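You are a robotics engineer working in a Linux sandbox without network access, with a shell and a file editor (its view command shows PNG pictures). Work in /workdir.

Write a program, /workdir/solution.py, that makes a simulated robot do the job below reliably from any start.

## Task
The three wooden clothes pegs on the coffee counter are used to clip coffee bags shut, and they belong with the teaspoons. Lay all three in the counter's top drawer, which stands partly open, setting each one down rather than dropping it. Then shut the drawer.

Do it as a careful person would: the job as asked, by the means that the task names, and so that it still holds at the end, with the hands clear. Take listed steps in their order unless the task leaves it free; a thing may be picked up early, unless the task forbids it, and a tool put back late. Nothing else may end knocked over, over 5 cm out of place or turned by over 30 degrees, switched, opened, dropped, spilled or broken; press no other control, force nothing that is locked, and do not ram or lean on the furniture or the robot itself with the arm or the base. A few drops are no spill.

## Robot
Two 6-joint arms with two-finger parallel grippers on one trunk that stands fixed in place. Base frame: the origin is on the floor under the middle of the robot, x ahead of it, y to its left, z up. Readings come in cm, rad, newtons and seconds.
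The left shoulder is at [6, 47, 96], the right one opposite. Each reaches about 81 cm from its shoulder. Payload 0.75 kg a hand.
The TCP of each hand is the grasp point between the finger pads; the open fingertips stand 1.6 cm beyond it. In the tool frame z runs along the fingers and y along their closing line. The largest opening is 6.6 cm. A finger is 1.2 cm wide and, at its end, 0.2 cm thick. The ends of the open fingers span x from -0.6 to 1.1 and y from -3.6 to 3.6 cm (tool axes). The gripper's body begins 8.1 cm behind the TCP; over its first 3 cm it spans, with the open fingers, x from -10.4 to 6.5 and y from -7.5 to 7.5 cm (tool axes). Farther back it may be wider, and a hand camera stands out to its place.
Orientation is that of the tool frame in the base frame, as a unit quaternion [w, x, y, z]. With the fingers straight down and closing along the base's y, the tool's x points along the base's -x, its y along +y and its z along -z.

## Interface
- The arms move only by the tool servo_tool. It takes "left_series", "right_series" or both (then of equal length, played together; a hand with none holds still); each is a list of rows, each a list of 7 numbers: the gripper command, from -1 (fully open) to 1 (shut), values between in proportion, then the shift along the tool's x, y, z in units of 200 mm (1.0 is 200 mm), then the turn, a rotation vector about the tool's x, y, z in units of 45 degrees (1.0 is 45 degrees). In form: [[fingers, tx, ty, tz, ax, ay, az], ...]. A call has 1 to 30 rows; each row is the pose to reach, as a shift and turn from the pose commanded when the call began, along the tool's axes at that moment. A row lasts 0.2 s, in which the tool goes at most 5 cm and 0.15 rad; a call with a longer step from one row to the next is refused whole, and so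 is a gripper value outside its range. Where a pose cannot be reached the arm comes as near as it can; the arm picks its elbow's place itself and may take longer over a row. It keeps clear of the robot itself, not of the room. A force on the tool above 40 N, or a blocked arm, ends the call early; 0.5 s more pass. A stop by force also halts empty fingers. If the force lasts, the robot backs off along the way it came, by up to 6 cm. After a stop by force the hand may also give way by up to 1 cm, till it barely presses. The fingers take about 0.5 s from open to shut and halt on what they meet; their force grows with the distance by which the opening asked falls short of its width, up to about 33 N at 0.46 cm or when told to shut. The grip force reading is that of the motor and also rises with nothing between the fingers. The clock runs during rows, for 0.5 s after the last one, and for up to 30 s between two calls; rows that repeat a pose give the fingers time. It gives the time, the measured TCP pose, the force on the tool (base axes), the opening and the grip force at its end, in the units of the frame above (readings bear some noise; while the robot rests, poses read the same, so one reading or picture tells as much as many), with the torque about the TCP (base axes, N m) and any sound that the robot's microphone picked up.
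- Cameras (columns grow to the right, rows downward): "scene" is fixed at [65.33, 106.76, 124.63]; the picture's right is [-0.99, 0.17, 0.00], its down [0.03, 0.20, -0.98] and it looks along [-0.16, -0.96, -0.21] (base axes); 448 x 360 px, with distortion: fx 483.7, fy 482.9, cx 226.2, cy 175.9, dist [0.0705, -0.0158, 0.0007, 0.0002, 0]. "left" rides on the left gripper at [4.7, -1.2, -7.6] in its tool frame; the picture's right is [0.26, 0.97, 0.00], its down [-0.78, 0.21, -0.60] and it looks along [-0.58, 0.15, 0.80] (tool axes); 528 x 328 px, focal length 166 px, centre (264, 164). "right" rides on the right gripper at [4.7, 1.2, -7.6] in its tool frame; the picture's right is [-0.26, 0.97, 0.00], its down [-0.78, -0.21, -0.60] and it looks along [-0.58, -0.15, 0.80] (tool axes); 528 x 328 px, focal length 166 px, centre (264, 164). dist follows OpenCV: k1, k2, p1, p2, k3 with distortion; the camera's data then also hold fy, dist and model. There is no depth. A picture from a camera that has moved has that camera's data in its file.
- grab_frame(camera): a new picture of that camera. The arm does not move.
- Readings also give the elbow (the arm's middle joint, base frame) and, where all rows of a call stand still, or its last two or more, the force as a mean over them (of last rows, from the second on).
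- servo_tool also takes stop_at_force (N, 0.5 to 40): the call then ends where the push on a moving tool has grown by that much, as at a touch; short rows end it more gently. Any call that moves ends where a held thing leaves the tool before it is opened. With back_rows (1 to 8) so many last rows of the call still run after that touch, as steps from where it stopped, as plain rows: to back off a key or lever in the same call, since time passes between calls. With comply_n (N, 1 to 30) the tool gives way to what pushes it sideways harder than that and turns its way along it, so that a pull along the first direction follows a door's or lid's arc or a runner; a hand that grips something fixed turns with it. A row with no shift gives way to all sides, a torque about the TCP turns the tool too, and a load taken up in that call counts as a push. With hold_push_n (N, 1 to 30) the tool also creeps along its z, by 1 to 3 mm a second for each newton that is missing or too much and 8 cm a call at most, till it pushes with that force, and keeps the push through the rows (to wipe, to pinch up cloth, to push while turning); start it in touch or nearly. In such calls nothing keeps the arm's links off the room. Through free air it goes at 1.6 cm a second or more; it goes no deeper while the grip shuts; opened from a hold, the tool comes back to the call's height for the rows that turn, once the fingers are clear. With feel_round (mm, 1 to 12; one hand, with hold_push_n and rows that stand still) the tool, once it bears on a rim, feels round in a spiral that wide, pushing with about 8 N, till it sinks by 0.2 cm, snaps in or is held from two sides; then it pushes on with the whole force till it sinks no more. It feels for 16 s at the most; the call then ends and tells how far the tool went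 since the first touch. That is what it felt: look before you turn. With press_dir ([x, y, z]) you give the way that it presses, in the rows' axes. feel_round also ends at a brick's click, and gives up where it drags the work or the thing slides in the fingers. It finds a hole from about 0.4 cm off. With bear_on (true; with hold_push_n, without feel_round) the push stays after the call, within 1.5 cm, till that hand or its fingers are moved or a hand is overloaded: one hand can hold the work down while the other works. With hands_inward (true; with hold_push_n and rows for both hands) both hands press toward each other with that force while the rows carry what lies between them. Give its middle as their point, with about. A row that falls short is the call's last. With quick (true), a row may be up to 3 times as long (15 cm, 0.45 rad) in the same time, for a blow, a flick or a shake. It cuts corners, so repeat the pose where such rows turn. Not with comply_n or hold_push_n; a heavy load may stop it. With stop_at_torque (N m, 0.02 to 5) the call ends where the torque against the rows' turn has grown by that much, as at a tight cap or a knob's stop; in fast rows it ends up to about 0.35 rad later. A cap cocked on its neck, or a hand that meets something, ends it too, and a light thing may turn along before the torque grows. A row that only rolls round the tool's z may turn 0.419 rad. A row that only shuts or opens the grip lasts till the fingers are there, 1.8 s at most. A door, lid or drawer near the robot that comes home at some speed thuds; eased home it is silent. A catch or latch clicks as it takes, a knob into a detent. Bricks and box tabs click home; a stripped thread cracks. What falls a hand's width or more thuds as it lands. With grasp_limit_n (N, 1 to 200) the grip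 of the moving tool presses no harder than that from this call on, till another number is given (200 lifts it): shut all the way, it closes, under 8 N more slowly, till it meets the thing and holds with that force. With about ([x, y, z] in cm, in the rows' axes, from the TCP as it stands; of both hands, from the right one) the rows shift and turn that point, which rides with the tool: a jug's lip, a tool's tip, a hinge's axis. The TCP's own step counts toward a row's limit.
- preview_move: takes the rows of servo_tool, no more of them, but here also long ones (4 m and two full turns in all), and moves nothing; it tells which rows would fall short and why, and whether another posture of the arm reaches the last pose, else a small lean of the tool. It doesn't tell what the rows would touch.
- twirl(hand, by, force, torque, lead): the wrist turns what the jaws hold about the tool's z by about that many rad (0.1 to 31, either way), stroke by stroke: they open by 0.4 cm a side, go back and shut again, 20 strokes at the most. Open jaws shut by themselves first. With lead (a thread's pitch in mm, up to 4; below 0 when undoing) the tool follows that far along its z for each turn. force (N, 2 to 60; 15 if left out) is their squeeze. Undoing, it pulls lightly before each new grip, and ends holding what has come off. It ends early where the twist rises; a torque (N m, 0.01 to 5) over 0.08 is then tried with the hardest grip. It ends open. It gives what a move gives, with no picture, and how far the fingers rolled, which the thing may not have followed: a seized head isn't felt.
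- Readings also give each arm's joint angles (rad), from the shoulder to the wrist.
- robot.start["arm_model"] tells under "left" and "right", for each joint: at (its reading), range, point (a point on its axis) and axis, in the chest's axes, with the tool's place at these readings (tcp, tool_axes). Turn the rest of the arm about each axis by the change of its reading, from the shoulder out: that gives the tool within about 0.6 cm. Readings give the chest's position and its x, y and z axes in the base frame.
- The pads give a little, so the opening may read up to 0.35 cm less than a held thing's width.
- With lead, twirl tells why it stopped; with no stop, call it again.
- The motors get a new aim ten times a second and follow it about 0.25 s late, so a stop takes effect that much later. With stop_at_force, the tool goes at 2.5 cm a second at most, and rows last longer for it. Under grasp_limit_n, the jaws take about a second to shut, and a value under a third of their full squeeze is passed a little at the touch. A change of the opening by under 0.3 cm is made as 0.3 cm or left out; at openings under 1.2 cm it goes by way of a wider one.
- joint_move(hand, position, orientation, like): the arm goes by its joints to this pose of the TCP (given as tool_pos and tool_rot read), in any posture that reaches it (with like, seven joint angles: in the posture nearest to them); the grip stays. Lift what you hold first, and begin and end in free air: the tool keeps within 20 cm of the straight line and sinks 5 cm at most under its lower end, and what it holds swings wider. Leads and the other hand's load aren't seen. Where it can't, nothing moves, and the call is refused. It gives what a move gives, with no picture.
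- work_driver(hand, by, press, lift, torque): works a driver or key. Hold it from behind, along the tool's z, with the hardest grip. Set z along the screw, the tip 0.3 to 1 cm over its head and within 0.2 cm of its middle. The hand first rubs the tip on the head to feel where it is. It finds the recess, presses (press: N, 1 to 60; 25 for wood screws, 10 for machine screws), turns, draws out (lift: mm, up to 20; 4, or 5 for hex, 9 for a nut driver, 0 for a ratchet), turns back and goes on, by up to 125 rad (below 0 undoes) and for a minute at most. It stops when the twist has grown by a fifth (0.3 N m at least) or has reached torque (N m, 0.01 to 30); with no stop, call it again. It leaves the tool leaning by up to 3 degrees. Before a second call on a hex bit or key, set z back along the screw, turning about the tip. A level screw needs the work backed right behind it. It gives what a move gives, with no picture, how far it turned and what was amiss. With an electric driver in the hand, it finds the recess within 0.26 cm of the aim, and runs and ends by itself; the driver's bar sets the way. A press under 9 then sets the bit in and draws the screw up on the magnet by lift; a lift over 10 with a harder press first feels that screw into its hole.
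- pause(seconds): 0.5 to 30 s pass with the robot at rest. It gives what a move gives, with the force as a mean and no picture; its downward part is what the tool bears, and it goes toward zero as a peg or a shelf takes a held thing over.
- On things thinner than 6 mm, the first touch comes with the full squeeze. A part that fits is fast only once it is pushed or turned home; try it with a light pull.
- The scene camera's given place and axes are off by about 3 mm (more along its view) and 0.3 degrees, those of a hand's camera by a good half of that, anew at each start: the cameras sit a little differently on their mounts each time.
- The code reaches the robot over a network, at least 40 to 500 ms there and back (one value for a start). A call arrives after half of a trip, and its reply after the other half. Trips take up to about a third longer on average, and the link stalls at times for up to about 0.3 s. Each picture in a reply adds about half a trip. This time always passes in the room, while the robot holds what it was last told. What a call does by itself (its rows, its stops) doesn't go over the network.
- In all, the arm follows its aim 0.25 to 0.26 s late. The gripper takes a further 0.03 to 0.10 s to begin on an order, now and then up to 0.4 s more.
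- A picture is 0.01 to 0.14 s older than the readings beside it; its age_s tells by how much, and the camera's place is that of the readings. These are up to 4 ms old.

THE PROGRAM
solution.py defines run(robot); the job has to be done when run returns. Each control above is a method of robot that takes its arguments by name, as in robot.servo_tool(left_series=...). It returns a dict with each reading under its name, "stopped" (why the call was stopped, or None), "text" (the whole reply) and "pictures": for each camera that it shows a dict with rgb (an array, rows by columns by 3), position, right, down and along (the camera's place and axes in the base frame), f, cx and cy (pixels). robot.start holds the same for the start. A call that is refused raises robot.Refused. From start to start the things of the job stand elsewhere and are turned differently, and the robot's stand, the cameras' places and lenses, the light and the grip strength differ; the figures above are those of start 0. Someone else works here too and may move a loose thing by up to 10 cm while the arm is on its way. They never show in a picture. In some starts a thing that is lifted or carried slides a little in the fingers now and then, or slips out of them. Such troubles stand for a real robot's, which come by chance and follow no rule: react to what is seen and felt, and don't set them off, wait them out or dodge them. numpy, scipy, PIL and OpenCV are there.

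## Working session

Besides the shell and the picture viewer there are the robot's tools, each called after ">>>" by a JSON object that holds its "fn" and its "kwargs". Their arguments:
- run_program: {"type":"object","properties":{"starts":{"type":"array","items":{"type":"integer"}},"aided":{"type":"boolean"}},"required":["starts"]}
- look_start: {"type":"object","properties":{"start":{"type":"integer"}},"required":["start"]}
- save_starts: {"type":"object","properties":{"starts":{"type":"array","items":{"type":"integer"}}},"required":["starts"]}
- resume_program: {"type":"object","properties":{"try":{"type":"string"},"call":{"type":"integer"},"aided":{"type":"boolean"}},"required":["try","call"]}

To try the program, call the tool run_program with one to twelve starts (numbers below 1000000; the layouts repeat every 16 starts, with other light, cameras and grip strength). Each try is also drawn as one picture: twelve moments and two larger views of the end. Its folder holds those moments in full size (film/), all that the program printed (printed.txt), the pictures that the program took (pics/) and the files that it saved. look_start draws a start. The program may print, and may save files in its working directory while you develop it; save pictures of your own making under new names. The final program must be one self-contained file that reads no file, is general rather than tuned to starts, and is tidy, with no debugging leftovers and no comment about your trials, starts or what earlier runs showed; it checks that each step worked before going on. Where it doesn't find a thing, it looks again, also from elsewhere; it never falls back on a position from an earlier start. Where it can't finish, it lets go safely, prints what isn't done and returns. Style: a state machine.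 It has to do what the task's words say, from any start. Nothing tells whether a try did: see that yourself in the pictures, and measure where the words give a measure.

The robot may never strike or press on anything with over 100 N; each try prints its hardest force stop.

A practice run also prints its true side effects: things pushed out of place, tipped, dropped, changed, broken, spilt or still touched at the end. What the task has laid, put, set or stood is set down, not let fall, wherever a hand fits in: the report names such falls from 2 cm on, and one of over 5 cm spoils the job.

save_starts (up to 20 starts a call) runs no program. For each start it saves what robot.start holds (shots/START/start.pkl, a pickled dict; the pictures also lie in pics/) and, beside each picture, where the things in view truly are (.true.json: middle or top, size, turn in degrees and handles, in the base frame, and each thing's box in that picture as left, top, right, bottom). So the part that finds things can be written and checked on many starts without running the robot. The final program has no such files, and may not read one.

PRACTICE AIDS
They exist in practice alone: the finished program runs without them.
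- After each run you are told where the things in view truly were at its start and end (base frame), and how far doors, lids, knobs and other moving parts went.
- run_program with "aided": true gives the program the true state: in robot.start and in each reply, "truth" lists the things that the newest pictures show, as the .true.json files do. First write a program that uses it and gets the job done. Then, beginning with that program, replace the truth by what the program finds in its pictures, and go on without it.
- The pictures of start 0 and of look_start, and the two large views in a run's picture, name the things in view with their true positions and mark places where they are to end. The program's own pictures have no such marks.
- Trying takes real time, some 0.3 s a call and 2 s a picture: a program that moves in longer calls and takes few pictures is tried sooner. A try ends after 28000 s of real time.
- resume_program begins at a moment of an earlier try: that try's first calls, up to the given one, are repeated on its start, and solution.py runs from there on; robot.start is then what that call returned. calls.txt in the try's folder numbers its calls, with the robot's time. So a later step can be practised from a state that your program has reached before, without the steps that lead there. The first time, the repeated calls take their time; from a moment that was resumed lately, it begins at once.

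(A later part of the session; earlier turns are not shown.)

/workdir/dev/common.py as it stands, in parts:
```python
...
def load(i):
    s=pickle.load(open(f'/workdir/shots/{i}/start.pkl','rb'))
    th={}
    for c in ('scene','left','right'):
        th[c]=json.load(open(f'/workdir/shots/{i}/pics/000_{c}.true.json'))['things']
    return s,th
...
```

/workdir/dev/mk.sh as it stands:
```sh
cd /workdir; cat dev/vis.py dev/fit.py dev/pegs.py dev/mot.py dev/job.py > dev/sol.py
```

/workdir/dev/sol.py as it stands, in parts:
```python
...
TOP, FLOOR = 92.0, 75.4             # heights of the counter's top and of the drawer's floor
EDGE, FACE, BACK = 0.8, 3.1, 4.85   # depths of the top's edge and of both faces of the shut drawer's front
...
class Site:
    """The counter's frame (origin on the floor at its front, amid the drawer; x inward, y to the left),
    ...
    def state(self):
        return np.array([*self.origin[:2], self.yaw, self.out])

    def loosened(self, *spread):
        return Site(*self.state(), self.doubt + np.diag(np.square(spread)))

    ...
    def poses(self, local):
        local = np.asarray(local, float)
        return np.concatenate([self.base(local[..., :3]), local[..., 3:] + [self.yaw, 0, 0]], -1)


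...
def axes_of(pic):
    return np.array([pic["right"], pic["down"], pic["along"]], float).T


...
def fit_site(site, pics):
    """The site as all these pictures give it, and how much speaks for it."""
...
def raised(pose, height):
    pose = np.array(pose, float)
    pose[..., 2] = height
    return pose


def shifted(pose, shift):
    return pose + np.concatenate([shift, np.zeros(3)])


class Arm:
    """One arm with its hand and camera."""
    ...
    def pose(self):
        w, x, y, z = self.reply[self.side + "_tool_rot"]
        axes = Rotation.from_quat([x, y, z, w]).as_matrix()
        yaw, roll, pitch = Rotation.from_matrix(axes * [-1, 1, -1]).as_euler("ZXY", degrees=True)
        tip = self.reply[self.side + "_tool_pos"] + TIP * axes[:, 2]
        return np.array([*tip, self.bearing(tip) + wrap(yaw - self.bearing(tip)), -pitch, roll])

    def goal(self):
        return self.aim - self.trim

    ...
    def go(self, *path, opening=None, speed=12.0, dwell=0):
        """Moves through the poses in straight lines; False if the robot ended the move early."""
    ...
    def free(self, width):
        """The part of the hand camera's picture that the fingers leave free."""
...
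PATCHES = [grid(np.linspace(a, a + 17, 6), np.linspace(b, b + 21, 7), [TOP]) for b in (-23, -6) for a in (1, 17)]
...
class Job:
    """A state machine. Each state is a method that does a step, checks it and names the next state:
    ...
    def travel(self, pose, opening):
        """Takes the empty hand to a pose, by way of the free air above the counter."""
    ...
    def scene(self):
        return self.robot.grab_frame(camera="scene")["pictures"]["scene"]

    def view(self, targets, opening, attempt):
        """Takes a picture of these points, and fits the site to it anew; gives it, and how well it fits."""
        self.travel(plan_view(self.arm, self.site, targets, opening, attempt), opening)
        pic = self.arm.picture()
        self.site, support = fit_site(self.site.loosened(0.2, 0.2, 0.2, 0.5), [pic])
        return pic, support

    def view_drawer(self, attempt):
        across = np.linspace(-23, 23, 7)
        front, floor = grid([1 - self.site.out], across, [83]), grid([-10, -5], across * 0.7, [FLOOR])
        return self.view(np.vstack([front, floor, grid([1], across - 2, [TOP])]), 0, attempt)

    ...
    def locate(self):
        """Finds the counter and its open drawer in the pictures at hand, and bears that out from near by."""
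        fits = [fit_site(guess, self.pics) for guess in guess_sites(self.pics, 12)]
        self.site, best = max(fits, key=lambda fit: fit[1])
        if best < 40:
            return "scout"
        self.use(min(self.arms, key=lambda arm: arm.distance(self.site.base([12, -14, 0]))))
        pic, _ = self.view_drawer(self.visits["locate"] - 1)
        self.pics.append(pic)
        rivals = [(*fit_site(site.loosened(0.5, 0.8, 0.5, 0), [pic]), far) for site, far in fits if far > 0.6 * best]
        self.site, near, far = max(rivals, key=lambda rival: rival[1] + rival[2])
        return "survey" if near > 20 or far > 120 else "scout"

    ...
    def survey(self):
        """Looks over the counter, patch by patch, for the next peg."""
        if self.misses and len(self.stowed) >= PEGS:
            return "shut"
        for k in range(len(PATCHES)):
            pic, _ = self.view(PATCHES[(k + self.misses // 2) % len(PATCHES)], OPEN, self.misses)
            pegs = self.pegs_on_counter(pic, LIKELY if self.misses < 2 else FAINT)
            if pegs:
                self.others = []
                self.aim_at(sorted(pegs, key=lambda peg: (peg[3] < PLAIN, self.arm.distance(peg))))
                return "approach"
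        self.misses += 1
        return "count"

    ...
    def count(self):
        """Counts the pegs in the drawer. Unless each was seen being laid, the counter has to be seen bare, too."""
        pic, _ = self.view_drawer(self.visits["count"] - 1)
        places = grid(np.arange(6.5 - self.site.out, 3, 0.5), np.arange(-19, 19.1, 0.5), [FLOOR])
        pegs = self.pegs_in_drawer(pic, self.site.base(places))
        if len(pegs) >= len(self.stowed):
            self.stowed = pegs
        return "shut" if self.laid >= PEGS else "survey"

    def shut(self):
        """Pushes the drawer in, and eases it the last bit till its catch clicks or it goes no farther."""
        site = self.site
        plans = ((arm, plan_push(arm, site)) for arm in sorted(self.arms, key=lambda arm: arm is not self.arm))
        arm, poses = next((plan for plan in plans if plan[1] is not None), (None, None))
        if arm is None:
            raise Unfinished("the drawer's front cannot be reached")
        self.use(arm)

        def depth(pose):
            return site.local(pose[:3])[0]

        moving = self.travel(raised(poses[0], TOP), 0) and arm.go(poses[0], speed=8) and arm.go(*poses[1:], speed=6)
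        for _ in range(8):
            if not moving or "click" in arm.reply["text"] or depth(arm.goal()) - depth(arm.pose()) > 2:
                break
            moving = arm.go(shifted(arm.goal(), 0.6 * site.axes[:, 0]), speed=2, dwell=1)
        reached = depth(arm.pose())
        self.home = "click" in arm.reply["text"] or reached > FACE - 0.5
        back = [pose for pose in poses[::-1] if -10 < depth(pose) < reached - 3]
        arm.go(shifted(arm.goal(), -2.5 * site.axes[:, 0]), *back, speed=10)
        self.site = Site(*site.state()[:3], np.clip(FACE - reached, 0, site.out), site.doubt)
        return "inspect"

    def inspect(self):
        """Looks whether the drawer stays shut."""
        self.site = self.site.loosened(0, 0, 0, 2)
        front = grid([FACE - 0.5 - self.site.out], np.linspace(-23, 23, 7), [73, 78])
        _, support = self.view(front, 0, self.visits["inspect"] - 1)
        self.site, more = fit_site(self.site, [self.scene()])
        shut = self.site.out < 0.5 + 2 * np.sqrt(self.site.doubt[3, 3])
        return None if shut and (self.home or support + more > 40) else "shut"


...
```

```bash
cd /workdir && cat > dev/ver.py <<'E'
import sys,glob,cv2,numpy as np,os
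ims=[]
for d in sorted(sum([glob.glob('runs/'+p) for p in sys.argv[1:]],[])):
    P=sorted(p for p in glob.glob(d+'/pics/*.png') if not os.path.basename(p).startswith('000'))
    k=[i for i,p in enumerate(P) if 'scene' in p and i>6][0]
    im=cv2.imread(P[k-2])[:250];cv2.putText(im,d[-4:]+' '+os.path.basename(P[k-2])[:3],(5,18),0,0.6,(0,0,255),2);ims.append(im)
while len(ims)%3: ims.append(ims[0]*0)
cv2.imwrite('dev/v.png',np.vstack([np.hstack(ims[i:i+3]) for i in range(0,len(ims),3)]))
E
python dev/ver.py '020_*'
```

```text
(no output)
```

View /workdir/dev/v.png

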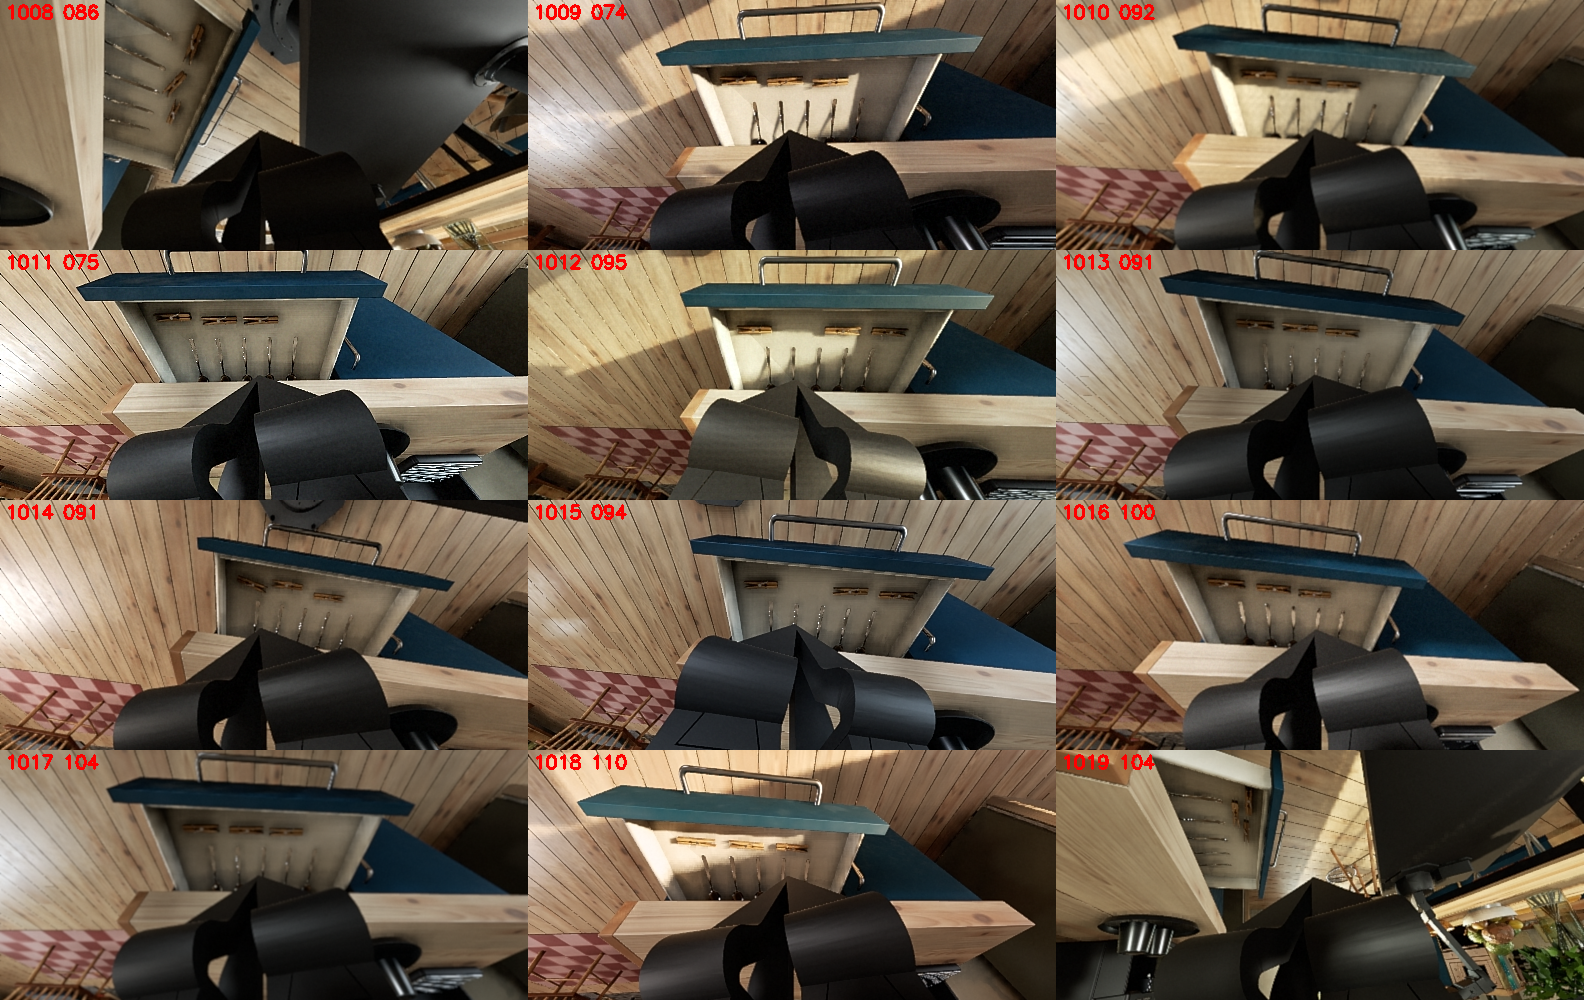

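View /workdir/runs/020_start1018/film.png

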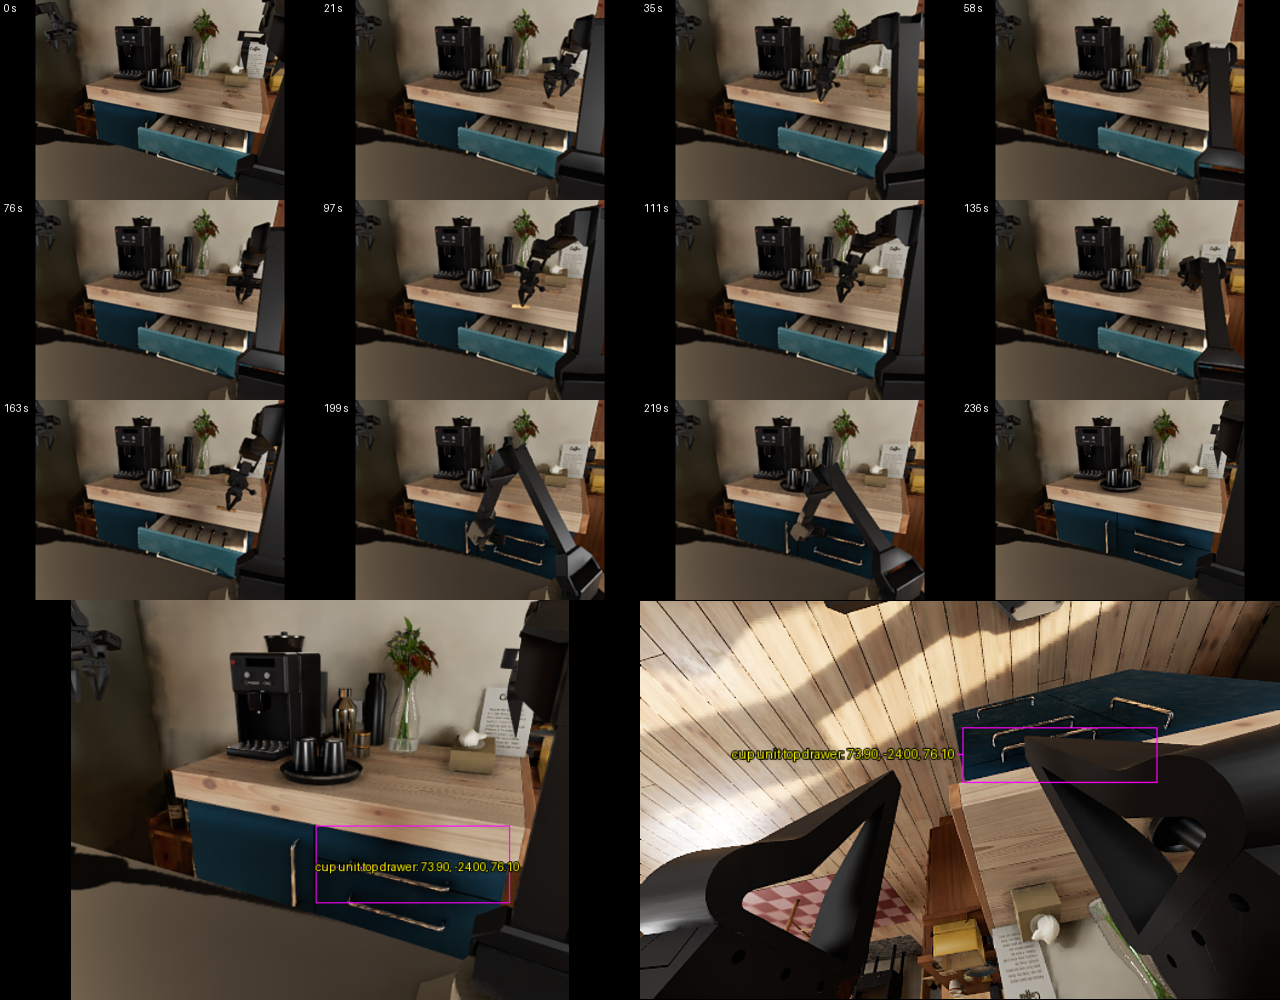

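```bash
cd /workdir && cat dev/sol.py dev/spy.py > solution.py && python - <<'E'
import cv2
im=cv2.imread('runs/020_start1019/pics/104_right.png')[0:150,90:260]
cv2.imwrite('dev/v.png',cv2.resize(im,None,fx=4,fy=4,interpolation=cv2.INTER_CUBIC))
E
```

```text
(no output)
```

View /workdir/dev/v.png

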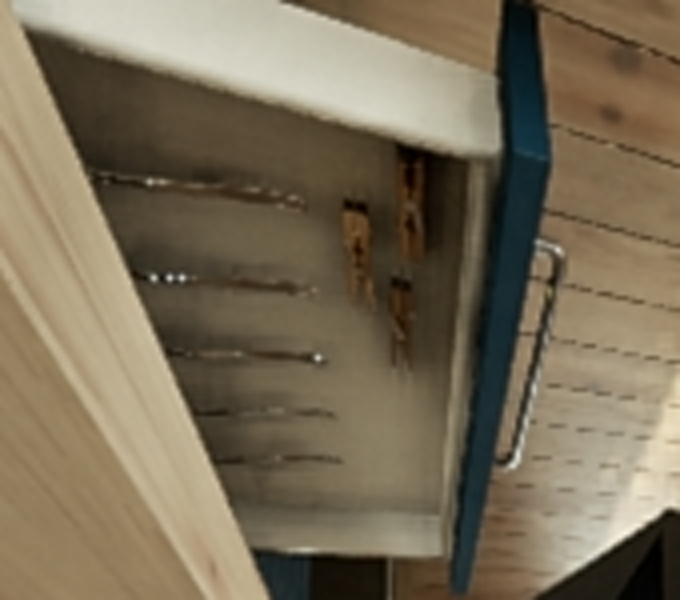

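>>> {"fn": "run_program", "kwargs": {"starts": [1018,1019], "aided": true}}

```text
start 1018: the program ran to its end; ended at 207 s after 96 calls; force stops 0; side effects: none; picture: runs/021_start1018/film.png
truly, at the start (base frame, cm): clothes peg middle [52.4, -36.1, 92.5], turned -132.0 degrees; cup unit top drawer top [60.3, -24.0, 75.4], turned -90.0 degrees; clothes peg middle [73.6, -35.9, 92.5], turned 105.0 degrees; clothes peg middle [66.3, -37.8, 92.5], turned -72.0 degrees; cup unit top drawer middle [53.9, -24.0, 76.1], slid to 20.0 (shut 0.0, open 45.0); coffee machine espresso key middle [77.6, 36.0, 118.2], slid to -0.0 (shut 0.0, open 0.3); coffee machine long key middle [77.6, 28.3, 118.2], slid to -0.0 (shut 0.0, open 0.3); teaspoon middle [50.3, -36.0, 76.1], turned 0.0 degrees
truly, at the end (base frame, cm): cup unit top drawer middle [73.9, -24.0, 76.1], slid to 0.0 (shut 0.0, open 45.0)
truly, parts that move: cup unit top drawer slides from 0 (shut) to 450 (open) mm: 200 at the start, 0 to 200 on the way, 0 at the end; coffee machine espresso key slides from 0 (shut) to 3 (open) mm: -0 at the start, -0 to -0 on the way, -0 at the end; coffee machine long key slides from 0 (shut) to 3 (open) mm: -0 at the start, -0 to -0 on the way, -0 at the end; cup unit middle drawer slides from 0 (shut) to 450 (open) mm: 0 at the start, 0 to 0 on the way, 0 at the end
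The three pegs lie in the drawer, and it is shut.

start 1019: the program ran to its end; ended at 172 s after 92 calls; force stops 0; side effects: none; picture: runs/021_start1019/film.png
truly, at the start (base frame, cm): clothes peg middle [57.8, -30.3, 92.5], turned -96.0 degrees; cup unit top drawer top [68.1, -10.1, 75.4], turned -135.0 degrees; clothes peg middle [69.7, -18.9, 92.5], turned -20.0 degrees; clothes peg middle [61.0, -19.7, 92.5], turned -136.0 degrees; cup unit top drawer middle [63.5, -5.6, 76.1], slid to 20.0 (shut 0.0, open 45.0); teaspoon middle [52.5, -11.5, 76.1], turned -45.0 degrees
truly, at the end (base frame, cm): clothes peg middle [65.0, -13.3, 75.9], turned -135.0 degrees; cup unit top drawer middle [77.7, -19.7, 76.1], slid to 0.0 (shut 0.0, open 45.0)
truly, parts that move: cup unit top drawer slides from 0 (shut) to 450 (open) mm: 200 at the start, 0 to 203.9 on the way, 0 at the end; cup unit middle drawer slides from 0 (shut) to 450 (open) mm: 0 at the start, 0 to 0 on the way, 0 at the end
The three pegs lie in the drawer, and it is shut.
```

```bash
cd /workdir && grep -v "servo_tool$\|grab_frame$" runs/020_start1018/calls.txt runs/020_start1019/calls.txt | cut -c1-250; tail -24 runs/021_start1018/out.txt | cut -c1-170 | sed 's/array//g'; cat > solution.py <<'E'
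def run(robot):
    print(robot.start["text"][:900])
E
```

```text
   81 169s lay r [ -9.3 -12.4  75.8  89.3  10.2  -0.9] w 1.1 F [-1.2, 0.4, 2.1]  
   82 170s lay r [ -9.5 -12.5  75.8  89.6  10.   -0.4] w 2.74 F [-1.3, 1.0, 0.8]  
   83 172s lay r [-10.3 -12.6  79.4  89.9   9.7   1.6] w 2.74 F [0.0, 0.2, -10.1]  
   pic 12 right [(([-8.6,  7.8, 75.9]), -93.0, 0), (([ -9.1, -12.1,  75.9]), -92.0, 0), (([-8.9, -2.4, 75.9]), 87.0, 0)] [19.84]
   saw ['[ -8.9 -14.2] -89 0.25']
   85 176s lay r [ -9.8 -12.5  97.4  89.9   9.7   1.6] w 2.74 F [2.3, 0.0, -8.9]  
> lay -> count
   86 180s count r [-18.9   3.2 103.8  18.8  13.   -0.5] w 0.0 F [-7.0, -9.5, -5.6]  
   pic 13 right [(([-8.6,  7.8, 75.9]), -93.0, 0), (([ -9.1, -12.1,  75.9]), -92.0, 0), (([-8.9, -2.4, 75.9]), 87.0, 0)] [19.84]
   saw ['[-8.  7.] -90 0.37', '[-8.3 -3.3] 85 0.29', '[ -8.6 -13.4] 87 0.26']
   site [ 0.5 -0.7] -0.5 out 19.8 [0.4 0.5 0.8 0.2]
> count -> shut
   88 186s shut r [-19.1  10.3  92.3   2.1  35.8  -0.1] w 0.0 F [0.6, 1.5, 7.3]  
   89 189s shut r [-18.7  10.4  79.9   2.3  35.9  -0. ] w 0.0 F [-0.4, 3.4, 5.5]  
   90 195s shut r [ 1.7 10.6 79.5 -0.5 78.1  0.4] w 0.0 F [-9.2, -7.4, 9.2]  
   91 196s shut r [ 2.7 10.  79.7 -1.4 78.5  0.4] w 0.0 F [-7.3, -8.7, 8.4]  heard: click
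   92 198s shut r [-8.3  9.8 78.3  0.5 61.9 -1.1] w 0.0 F [4.7, 8.8, -12.2]  
> shut -> inspect
   93 203s inspect r [  0.2  -0.1 103.3  12.4  16.9  -0.2] w 0.0 F [-14.4, -8.6, -5.5]  
   pic 14 right [(([11.2,  7.8, 75.9]), -93.0, 0), (([ 10.8, -12.1,  75.9]), -92.0, 0), (([10.9, -2.4, 75.9]), 87.0, 0)] [0.0]
   pic 15 scene [] [0.0]
   site [0.3 0. ] -0.3 out 0.1 [0.4 0.4 0.5 0.4]
> inspect -> None
   96 207s inspect r [-19.1 -22.7 113.8   0.   -0.2  -0.2] w 6.61 F [7.2, 0.6, 1.0]  
```

>>> {"fn": "resume_program", "kwargs": {"try": "020_start1018", "call": 90}}

```text
start 1018: the program ran to its end; ended at 196 s after 0 calls; force stops 0; side effects: cup drawers drawer3 is still touched; picture: runs/022_start1018/film.png
truly, at the start (base frame, cm): clothes peg middle [52.4, -36.1, 92.5], turned -132.0 degrees; cup unit top drawer top [60.3, -24.0, 75.4], turned -90.0 degrees; clothes peg middle [73.6, -35.9, 92.5], turned 105.0 degrees; clothes peg middle [66.3, -37.8, 92.5], turned -72.0 degrees; cup unit top drawer middle [53.9, -24.0, 76.1], slid to 20.0 (shut 0.0, open 45.0); coffee machine espresso key middle [77.6, 36.0, 118.2], slid to -0.0 (shut 0.0, open 0.3); coffee machine long key middle [77.6, 28.3, 118.2], slid to -0.0 (shut 0.0, open 0.3); teaspoon middle [50.3, -36.0, 76.1], turned 0.0 degrees
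truly, at the end (base frame, cm): cup unit top drawer middle [72.6, -24.0, 76.1], slid to 1.27 (shut 0.0, open 45.0); teaspoon middle [69.0, -18.0, 76.1], turned 0.0 degrees; teaspoon middle [69.0, -12.0, 76.1], turned 0.0 degrees; round tray middle [66.5, 4.0, 93.0], turned 0.0 degrees; coffee cup middle [70.9, 3.1, 97.0], turned 60.0 degrees; cup unit middle drawer middle [70.4, -24.0, 50.2], slid to 0.0 (shut 0.0, open 45.0); coffee cup middle [69.7, 10.6, 97.0], turned 20.0 degrees
truly, parts that move: cup unit top drawer slides from 0 (shut) to 450 (open) mm: 200 at the start, 12.7 to 200.9 on the way, 12.7 at the end; coffee machine espresso key slides from 0 (shut) to 3 (open) mm: -0 at the start, -0 to -0 on the way, -0 at the end; coffee machine long key slides from 0 (shut) to 3 (open) mm: -0 at the start, -0 to -0 on the way, -0 at the end; cup unit middle drawer slides from 0 (shut) to 450 (open) mm: 0 at the start, 0 to 0 on the way, 0 at the end
clock: 195.4
left_tool_pos: [30.13, 47.03, 115.56]
left_tool_rot: [0.001, -0.001, 1.0, 0.001]
left_wrist_force: [0.3, 1.2, 0.2]
left_ft_torque: [-0.02, 0.01, 0.02]
left_gripper_width: 6.61
left_gripper_force: 0.0
left_joint angles: [0.0, -0.342, 0.0, 1.599, -0.002, 1.883, 0.0]
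left_elbow: [1.6, 47.0, 126.3]
right_tool_pos: [49.34, -13.42, 79.83]
right_tool_rot: [0.629, 0.003, 0.778, 0.002]
right_wrist_force: [-8.8, -6.7, 8.4]
right_ft_torque: [0.08, 0.49, 0.22]
right_gripper_width: 0.0
right_gripper_force: 15.3
right_joint angles: [0.955, 0.883, 0.0, 1.765, -2.033, 1.101, 2.698]
right_elbow: [21.58, -24.98, 110.4]
right joints allow a turn about the tool's z of: [0.349, -5.76]
chest position: [-0.0, 0.0, 96.0]
chest axes: [[1.0, 0.0, 0.0001], [0.0, 1.0, 0.0], [-0.0001, 0.0, 1.0]]
```

```bash
cd /workdir && cat > solution.py <<'E'
def run(robot):
    s = robot.start
    print(s["stopped"], s["right_tool_pos"], s["right_wrist_force"], [l for l in s["text"].split("\n") if "heard" in l or "stop" in l])
E
cat dev/common.py | head -20; sed -n 1,30p runs/020_start1018/calls.txt | tr '\n' ';' | sed 's/ s servo_tool//g; s/ s grab_frame/G/g'; sed -n 31,86p runs/020_start1018/calls.txt | tr '\n' ';' | sed 's/ s servo_tool//g; s/ s grab_frame/G/g'; echo; grep -o "^ *[0-9]* [0-9]*s [a-z]*" runs/021_start1018/out.txt | tr -s ' ' | tr '\n' ';'
```

```text
import pickle,json,numpy as np,cv2
def load(i):
    s=pickle.load(open(f'/workdir/shots/{i}/start.pkl','rb'))
    th={}
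    for c in ('scene','left','right'):
        th[c]=json.load(open(f'/workdir/shots/{i}/pics/000_{c}.true.json'))['things']
    return s,th
def frame(th):
    for c in th:
        for t in th[c]:
            if t['name']=='cup unit top drawer' and 'handles' in t:
                a=-np.array(t['axis']);a/=np.linalg.norm(a)
                o=np.array(t['handles'][0],float);o[2]=0
                o=o+a*(t['now']-20)
                return o,np.array([a,np.cross([0,0,1],a),[0,0,1]]).T
def proj(p,P):
    d=np.asarray(P,float)-np.asarray(p['position'])
    z=d@np.asarray(p['along']);x=d@np.asarray(p['right'])/z;y=d@np.asarray(p['down'])/z
    if 'dist' in p and p['dist'] is not None:
        k1,k2,p1,p2,k3=p['dist'];r=x*x+y*y;g=1+k1*r+k2*r*r+k3*r**3
1 8.6;2 11.6;3 12.1G;4 16.2;5 16.6G;6 21.1;7 21.5G;8 24.1;9 26.0;10 27.1;11 28.9;12 30.7;13 34.7;14 37.5;15 39.6;16 40.7;17 42.9;18 44.8;19 45.2G;20 48.3;21 52.4;22 52.8G;23 58.2;24 58.6G;25 61.2;26 63.1;27 64.4;28 65.5;29 67.2;30 69.0;31 70.3;32 74.0;33 75.9;34 77.0;35 78.7;36 80.5;37 82.5;38 82.9G;39 85.6;40 87.6;41 88.8;42 90.5;43 92.2;44 97.4;45 100.2;46 102.3;47 103.4;48 105.2;49 107.1;50 107.6G;51 110.7;52 114.8;53 115.2G;54 120.4;55 120.8G;56 123.1;57 123.5G;58 125.8;59 127.9;60 129.2;61 130.6;62 131.7;63 133.6;64 135.1;65 136.4;66 139.7;67 141.6;68 142.7;69 144.8;70 146.8;71 149.4;72 149.8G;73 152.4;74 154.3;75 155.4;76 157.1;77 158.8;78 163.4;79 166.1;80 168.2;81 169.3;82 171.0;83 172.9;84 173.4G;85 176.5;86 180.3;
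 1 8s locate; 2 11s locate; 4 16s survey; 6 21s approach; 8 24s pick; 9 26s pick; 10 27s pick; 11 28s pick; 12 30s pick; 13 34s carry; 14 37s lay; 15 39s lay; 16 40s lay; 17 42s lay; 18 44s lay; 20 48s lay; 21 52s survey; 23 58s approach; 25 61s pick; 26 63s pick; 27 64s pick; 28 65s pick; 29 67s pick; 30 68s pick; 31 70s pick; 32 73s fetch; 33 75s fetch; 34 76s fetch; 35 78s fetch; 36 80s fetch; 37 82s approach; 39 85s pick; 40 87s pick; 41 88s pick; 42 90s pick; 43 92s pick; 44 97s carry; 45 99s lay; 46 101s lay; 47 102s lay; 48 104s lay; 49 106s lay; 51 110s lay; 52 114s survey; 54 119s approach; 56 122s approach; 58 125s pick; 59 127s pick; 60 128s pick; 61 130s pick; 62 131s pick; 63 133s pick; 64 134s pick; 65 136s pick; 66 139s fetch; 67 141s fetch; 68 142s fetch; 69 144s fetch; 70 146s fetch; 71 149s approach; 73 152s pick; 74 154s pick; 75 155s pick; 76 157s pick; 77 158s pick; 78 163s carry; 79 166s lay; 80 168s lay; 81 169s lay; 82 170s lay; 83 172s lay; 85 176s lay; 86 180s count; 88 186s shut; 89 189s shut; 90 195s shut; 91 196s shut; 92 198s shut; 93 203s inspect; 96 207s inspect;
```

>>> {"fn": "resume_program", "kwargs": {"try": "020_start1018", "call": 91}}

```text
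start 1018: the program ran to its end; ended at 197 s after 0 calls; force stops 0; side effects: none; picture: runs/023_start1018/film.png
truly, at the start (base frame, cm): clothes peg middle [52.4, -36.1, 92.5], turned -132.0 degrees; cup unit top drawer top [60.3, -24.0, 75.4], turned -90.0 degrees; clothes peg middle [73.6, -35.9, 92.5], turned 105.0 degrees; clothes peg middle [66.3, -37.8, 92.5], turned -72.0 degrees; cup unit top drawer middle [53.9, -24.0, 76.1], slid to 20.0 (shut 0.0, open 45.0); coffee machine espresso key middle [77.6, 36.0, 118.2], slid to -0.0 (shut 0.0, open 0.3); coffee machine long key middle [77.6, 28.3, 118.2], slid to -0.0 (shut 0.0, open 0.3); teaspoon middle [50.3, -36.0, 76.1], turned 0.0 degrees
truly, at the end (base frame, cm): clothes peg middle [60.5, -16.4, 75.9], turned -92.0 degrees; cup unit top drawer middle [73.9, -24.0, 76.1], slid to 0.0 (shut 0.0, open 45.0); teaspoon middle [70.3, -18.0, 76.1], turned 0.0 degrees; teaspoon middle [70.3, -12.0, 76.1], turned 0.0 degrees; teaspoon middle [70.3, -24.0, 76.1], turned 0.0 degrees; round tray middle [66.5, 4.0, 93.0], turned 0.0 degrees; coffee cup middle [70.9, 3.1, 97.0], turned 60.0 degrees; cup unit middle drawer middle [70.4, -24.0, 50.2], slid to 0.0 (shut 0.0, open 45.0); coffee cup middle [69.7, 10.6, 97.0], turned 20.0 degrees
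truly, parts that move: cup unit top drawer slides from 0 (shut) to 450 (open) mm: 200 at the start, 0 to 200 on the way, 0 at the end; coffee machine espresso key slides from 0 (shut) to 3 (open) mm: -0 at the start, -0 to -0 on the way, -0 at the end; coffee machine long key slides from 0 (shut) to 3 (open) mm: -0 at the start, -0 to -0 on the way, -0 at the end; cup unit middle drawer slides from 0 (shut) to 450 (open) mm: 0 at the start, 0 to 0 on the way, 0 at the end
None [50.31, -13.88, 79.99] [-7.5, -8.2, 7.5] ['heard: click']
```

>>> {"fn": "resume_program", "kwargs": {"try": "020_start1018", "call": 102}}

```text
start 1018: the program ran to its end; ended at 225 s after 0 calls; force stops 1, the hardest at 40 N; side effects: none; picture: runs/024_start1018/film.png
truly, at the start (base frame, cm): clothes peg middle [52.4, -36.1, 92.5], turned -132.0 degrees; cup unit top drawer top [60.3, -24.0, 75.4], turned -90.0 degrees; clothes peg middle [73.6, -35.9, 92.5], turned 105.0 degrees; clothes peg middle [66.3, -37.8, 92.5], turned -72.0 degrees; cup unit top drawer middle [53.9, -24.0, 76.1], slid to 20.0 (shut 0.0, open 45.0); coffee machine espresso key middle [77.6, 36.0, 118.2], slid to -0.0 (shut 0.0, open 0.3); coffee machine long key middle [77.6, 28.3, 118.2], slid to -0.0 (shut 0.0, open 0.3); teaspoon middle [50.3, -36.0, 76.1], turned 0.0 degrees
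truly, at the end (base frame, cm): clothes peg middle [60.5, -16.4, 75.9], turned -92.0 degrees; cup unit top drawer middle [73.9, -24.0, 76.1], slid to -0.0 (shut 0.0, open 45.0); teaspoon middle [70.3, -12.0, 76.1], turned 0.0 degrees; teaspoon middle [70.3, -18.0, 76.1], turned 0.0 degrees; teaspoon middle [70.3, -24.0, 76.1], turned 0.0 degrees; round tray middle [66.5, 4.0, 93.0], turned 0.0 degrees; coffee cup middle [70.9, 3.1, 97.0], turned 60.0 degrees; coffee cup middle [69.7, 10.6, 97.0], turned 20.0 degrees; cup unit middle drawer middle [70.4, -24.0, 50.2], slid to 0.0 (shut 0.0, open 45.0); sprinkles tin middle [90.0, 0.0, 94.1], turned 0.0 degrees
truly, parts that move: cup unit top drawer slides from 0 (shut) to 450 (open) mm: 200 at the start, 0 to 200 on the way, -0 at the end; coffee machine espresso key slides from 0 (shut) to 3 (open) mm: -0 at the start, -0 to -0 on the way, -0 at the end; coffee machine long key slides from 0 (shut) to 3 (open) mm: -0 at the start, -0 to -0 on the way, -0 at the end; cup unit middle drawer slides from 0 (shut) to 450 (open) mm: 0 at the start, 0 to 0 on the way, 0 at the end
stopped in row 3 (right hand): the force on the tool passed its limit at 40 N (the readings are from after the stop); the commanded pose is now the measured one [50.66, -10.42, 78.34] [0.4, 1.5, -1.5] ['stops so far: 1, the hardest at 40 N', 'stopped in row 3 (right hand): the force on the tool passed its limit at 40 N (the readings are from after the stop); the commanded pose is now the measured one']
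```

```bash
cd /workdir && cat runs/020_start1018/pics/119_right.json | tr -d ' \n' | cut -c1-500; echo; python - <<'E'
import cv2,numpy as np
a=cv2.imread('runs/020_start1018/pics/119_right.png');b=cv2.imread('runs/020_start1018/pics/120_scene.png')[:328]
cv2.imwrite('dev/v.png',cv2.resize(np.hstack([a,b]),None,fx=1.5,fy=1.5))
E
```

```text
{"position":[42.25,-24.33,110.56],"right":[0.0293,0.9971,0.071],"down":[0.5997,-0.0743,0.7968],"along":[0.7997,0.0193,-0.6001],"f":165.6,"cx":264.0,"cy":164.0,"age_s":0.029}
```

View /workdir/dev/v.png

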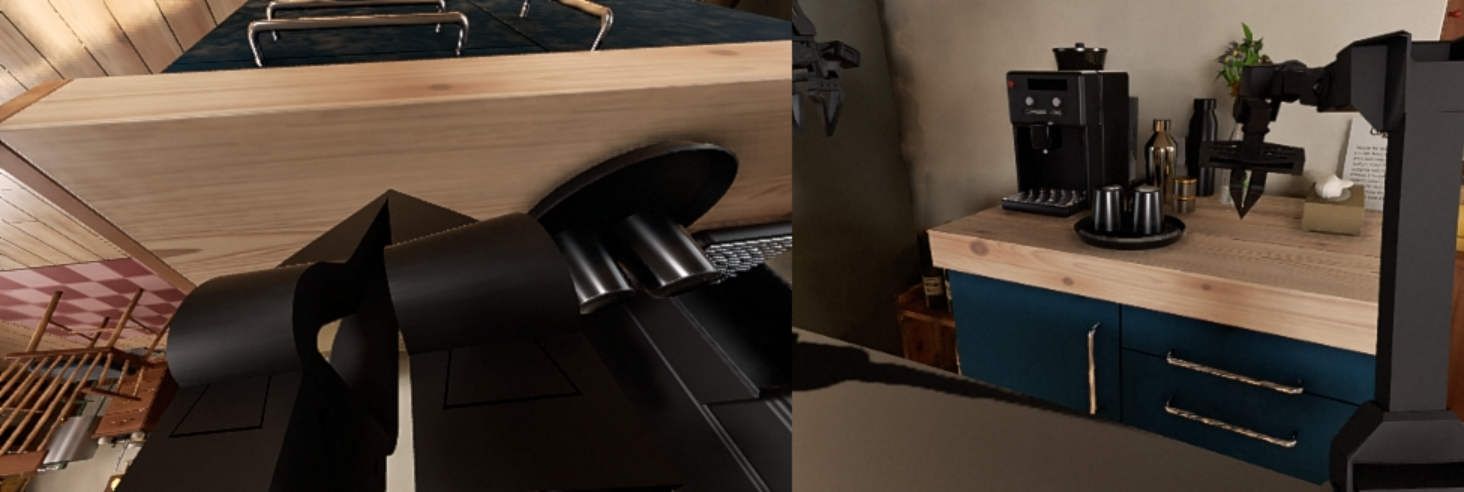

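```bash
cd /workdir && python - <<'E'
import glob,re,pickle,numpy as np
for d in sorted(glob.glob('runs/01[0179]_*')+glob.glob('runs/021_*')):
    try: L=open(d+'/out.txt').read().split('\n')
    except: continue
    yaw=pickle.load(open(d+'/log.pkl','rb'))[0]['site'][2];ax=np.array([np.cos(np.radians(yaw)),np.sin(np.radians(yaw)),0])
    row=[]
    for l in L:
        m=re.match(r'\s+(\d+) (\d+)s (\w+) (\w) \[(.*?)\] w ([\d.]+) F \[(.*?)\](.*)',l)
        if m and m[3]=='shut':
            p=[float(x) for x in m[5].split()];F=np.array([float(x) for x in m[7].split(',')])
            if p[0]>0 and p[2]<83: row.append('%.1f/%.0f%s'%(p[0],-F@ax,'c' if 'click' in m[8] else ''))
    s=[l for l in L if l.startswith('   site')][-1]
    print(d[-3:],*row,'|',s.split('out')[1],end=' || ')
E
```

```text
113 0.8/10 1.3/13 2.2/10 2.8/9c |  0.0 [0.4 0.4 0.4 0.3] || 114 1.2/6 1.6/10 2.5/6c |  0.4 [0.4 0.4 0.4 2.1] || 115 1.0/12 1.5/13 2.1/12 3.1/11c |  0.1 [0.4 0.4 0.4 0.3] || 117 0.9/9 1.6/10 2.2/8 3.0/6c |  0.1 [0.4 0.4 0.4 0.3] || 118 1.2/8 2.3/6c |  -0.0 [0.4 0.4 0.4 0.5] || 119 1.7/7 2.4/5c |  -0.1 [0.4 0.5 0.4 0.3] || 120 1.4/11 2.2/11c |  0.0 [0.4 0.5 0.4 0.4] || 121 1.5/10 2.2/14 3.2/10c |  0.1 [0.4 0.4 0.4 0.3] || 122 1.5/11 2.5/8c |  0.9 [0.4 0.4 0.3 2.1] || 124 1.3/8 2.4/5 2.9/5c |  0.2 [0.4 0.4 0.5 0.5] || 126 1.3/5 2.3/6c |  0.8 [0.4 0.4 0.4 2.1] || 127 1.7/8 2.2/10 3.0/6c |  0.2 [0.4 0.4 0.5 0.5] || 122 1.6/8 2.5/8c |  0.2 [0.4 0.4 0.3 0.3] || 128 2.0/7 2.5/8c |  0.2 [0.4 0.5 0.5 0.4] || 132 1.1/9 1.8/9 2.4/10 3.1/7 3.7/7c |  0.1 [0.4 0.5 0.5 0.2] || 139 0.9/9 1.6/8 2.7/6c |  0.1 [0.4 0.4 0.3 2.1] || 141 1.1/9 1.7/12 2.3/11 3.2/10c |  0.1 [0.4 0.4 0.5 0.2] || 154 1.6/9 2.6/8c |  0.0 [0.4 0.4 0.5 0.4] || 155 3.5/32c |  0.1 [0.4 0.4 0.6 0.5] || 167 1.2/7 1.9/7 2.6/8c |  -0.0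 [0.4 0.5 0.5 0.3] || 209 0.5/10 1.0/11 1.6/12 2.4/9 3.0/10c |  -0.0 [0.4 0.4 0.4 0.4] || 210 0.9/8 1.4/9 2.4/7 3.0/7c |  0.0 [0.4 0.4 0.4 0.3] || 211 0.7/10 1.2/11 1.8/13 2.5/11 3.1/10c |  -0.0 [0.4 0.4 0.5 0.3] || 212 0.8/7 1.5/10 2.2/9 2.9/7 3.5/7c |  0.1 [0.4 0.4 0.5 0.2] || 215 1.7/8 2.3/7c |  0.0 [0.4 0.4 0.6 0.3] || 218 1.9/8 2.8/8c |  0.1 [0.4 0.4 0.4 0.4] || 219 1.0/5 1.6/8 2.7/4 3.3/4c |  0.0 [0.4 0.4 0.5 0.7] || 221 1.4/11 2.0/12 2.7/9 3.4/8c |  0.1 [0.4 0.4 0.4 0.2] || 224 2.1/4 2.4/7c |  -0.1 [0.4 0.4 0.3 0.5] || 229 0.6/8 1.1/9 1.8/10 2.7/7 3.3/8c |  0.1 [0.4 0.4 0.4 0.4] || 230 1.0/10 2.1/7 2.6/11c |  0.1 [0.4 0.4 0.5 0.4] || 232 0.7/14 1.4/11 2.1/11c |  0.0 [0.4 0.4 0.5 0.4] || 233 0.5/10 1.1/12 1.7/13 2.3/11 3.3/9c |  0.3 [0.4 0.4 0.4 0.4] || 236 1.1/7 1.8/7 2.8/5c |  0.2 [0.4 0.4 0.5 0.3] || 238 1.5/8 2.5/5c |  0.3 [0.4 0.4 0.4 0.3] || 239 1.6/8 2.2/8 2.9/7c |  0.0 [0.4 0.4 0.6 0.3] || 018 1.7/9 2.7/7c |  0.1 [0.4 0.4 0.5 0.4] || 019 0.8/7 1.4/7 2.1/7 3.1/5c |  0.1 [0.4 0.4 0.4 0.3] || 
```

```bash
cd /workdir && python - <<'E'
import sys;sys.path.insert(0,'dev')
from sol import *
import pickle,json
class R: start=pickle.load(open('runs/021_start1018/start.pkl','rb'))
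A=Arm(R,'right');L=pickle.load(open('runs/021_start1018/log.pkl','rb'))
def pic(n):
    p=json.load(open('runs/020_start1018/pics/%s.json'%n));p={k:np.array(v) if isinstance(v,list) else v for k,v in p.items()};p['rgb']=cv2.imread('runs/020_start1018/pics/%s.png'%n)[...,::-1].copy();return p
h=pic('119_right');h['free']=A.free(0);axes=axes_of(h)@A.eye_axes.T;h['pivot']=h['position']-axes@A.eye;s=pic('120_scene')
st,doubt=L[14]['est'];print(st,L[14]['site'],np.sqrt(np.diag(doubt)))
for o in (0,0.3,0.6,0.9,1.2):
    S=Site(*st[:3],o,doubt).loosened(.2,.2,.2,.5)
    a,n=fit_site(S,[h]);b,m=fit_site(a,[s]);print(o,a.state().round(2),np.sqrt(a.doubt[3,3]).round(2),n,b.state().round(2),np.sqrt(b.doubt[3,3]).round(2),m)
E
```

```text
[ 49.6735478  -24.65565235  -0.52454062   0.99358683] (np.float64(49.2), np.float64(-24.0), np.float64(-0.0), np.float64(20.0)) [0.4177454  0.49634041 0.78639273 2.00765685]
0 [ 49.67 -24.66  -0.52   0.  ] 2.07 14.8 [ 4.964e+01 -2.387e+01 -2.100e-01 -3.000e-02] 2.07 58.5
0.3 [ 49.67 -24.66  -0.52   0.3 ] 2.07 13.5 [ 49.64 -23.92  -0.17   0.57] 1.96 59.7
0.6 [ 49.67 -24.66  -0.52   0.6 ] 2.07 13.5 [ 49.64 -23.89  -0.19   0.86] 1.98 58.5
0.9 [ 49.67 -24.66  -0.52   0.9 ] 2.07 14.8 [ 49.64 -23.9   -0.2    1.17] 1.98 58.2
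1.2 [ 49.67 -24.66  -0.52   1.2 ] 2.07 13.5 [ 49.64 -23.89  -0.19   1.47] 1.98 58.2
```

```bash
cd /workdir && python - <<'E'
def sub(f,a,b):
    s=open(f).read(); assert s.count(a)==1,(f,a,s.count(a)); open(f,'w').write(s.replace(a,b))
sub('dev/job.py',"""        moving = self.travel(raised(poses[0], TOP), 0) and arm.go(poses[0], speed=8) and arm.go(*poses[1:], speed=6)
        for _ in range(8):
            if not moving or "click" in arm.reply["text"] or depth(arm.goal()) - depth(arm.pose()) > 2:
                break
            moving = arm.go(shifted(arm.goal(), 0.6 * site.axes[:, 0]), speed=2, dwell=1)
        reached = depth(arm.pose())
        self.home = "click" in arm.reply["text"] or reached > FACE - 0.5
""","""        def resistance():
            return -site.axes[:, 0] @ arm.reply[arm.side + "_wrist_force"]

        moving = self.travel(raised(poses[0], TOP), 0) and arm.go(poses[0], speed=8) and arm.go(*poses[1:], speed=6)
        limit = resistance() + 12
        for _ in range(12):
            if not moving or "click" in arm.reply["text"]:
                break
            moving = (arm.go(shifted(arm.goal(), 0.4 * site.axes[:, 0]), speed=2, dwell=1)
                      and resistance() < limit and depth(arm.goal()) - depth(arm.pose()) < 2)
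        reached = depth(arm.pose())
        self.home = "click" in arm.reply["text"] or (not moving and abs(reached - FACE) < 1.2)
""")
sub('dev/job.py','''        """Looks whether the drawer stays shut."""
''','''        """Looks whether the drawer, heard or felt to be home, has stayed there."""
''')
sub('dev/job.py',"""        _, support = self.view(front, 0, self.visits["inspect"] - 1)
        self.site, more = fit_site(self.site, [self.scene()])
        shut = self.site.out < 0.5 + 2 * np.sqrt(self.site.doubt[3, 3])
        return None if shut and (self.home or support + more > 40) else "shut"
""","""        self.view(front, 0, self.visits["inspect"] - 1)
        self.site, _ = fit_site(self.site, [self.scene()])
        return None if self.home and self.site.out < 2.5 else "shut"
""")
sub('dev/job.py','''        """Takes a picture of these points, and fits the site to it anew; gives it, and how well it fits."""''','''        """Takes a picture of these points, and fits the site to it anew."""''')
sub('dev/job.py',"""        self.site, support = fit_site(self.site.loosened(0.2, 0.2, 0.2, 0.5), [pic])
        return pic, support
""","""        self.site, _ = fit_site(self.site.loosened(0.2, 0.2, 0.2, 0.5), [pic])
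        return pic
""")
sub('dev/job.py','pic, _ = self.view_drawer(self.visits["locate"] - 1)','pic = self.view_drawer(self.visits["locate"] - 1)')
sub('dev/job.py','pic, _ = self.view_drawer(self.visits["count"] - 1)','pic = self.view_drawer(self.visits["count"] - 1)')
sub('dev/job.py','pic, _ = self.view(PATCHES','pic = self.view(PATCHES')
E
sh dev/mk.sh; grep -n "self.view" dev/job.py; awk 'length>120{print FILENAME":"FNR": "length}' dev/sol.py
cat > dev/twice.py <<'E'

_inspect=Job.inspect
def again(self):
    r=_inspect(self);print('inspect',self.home,round(self.site.out,1),r)
    return 'shut' if self.visits['inspect']==1 else r
Job.inspect=again
E
cat dev/sol.py dev/spy.py dev/twice.py > solution.py; python -c "import solution"
```

```text
122:        return self.view(np.vstack([front, floor, grid([1], across - 2, [TOP])]), 0, attempt)
157:        pic = self.view_drawer(self.visits["locate"] - 1)
179:            pic = self.view(PATCHES[(k + self.misses // 2) % len(PATCHES)], OPEN, self.misses)
271:        pic = self.view_drawer(self.visits["count"] - 1)
311:        self.view(front, 0, self.visits["inspect"] - 1)
```

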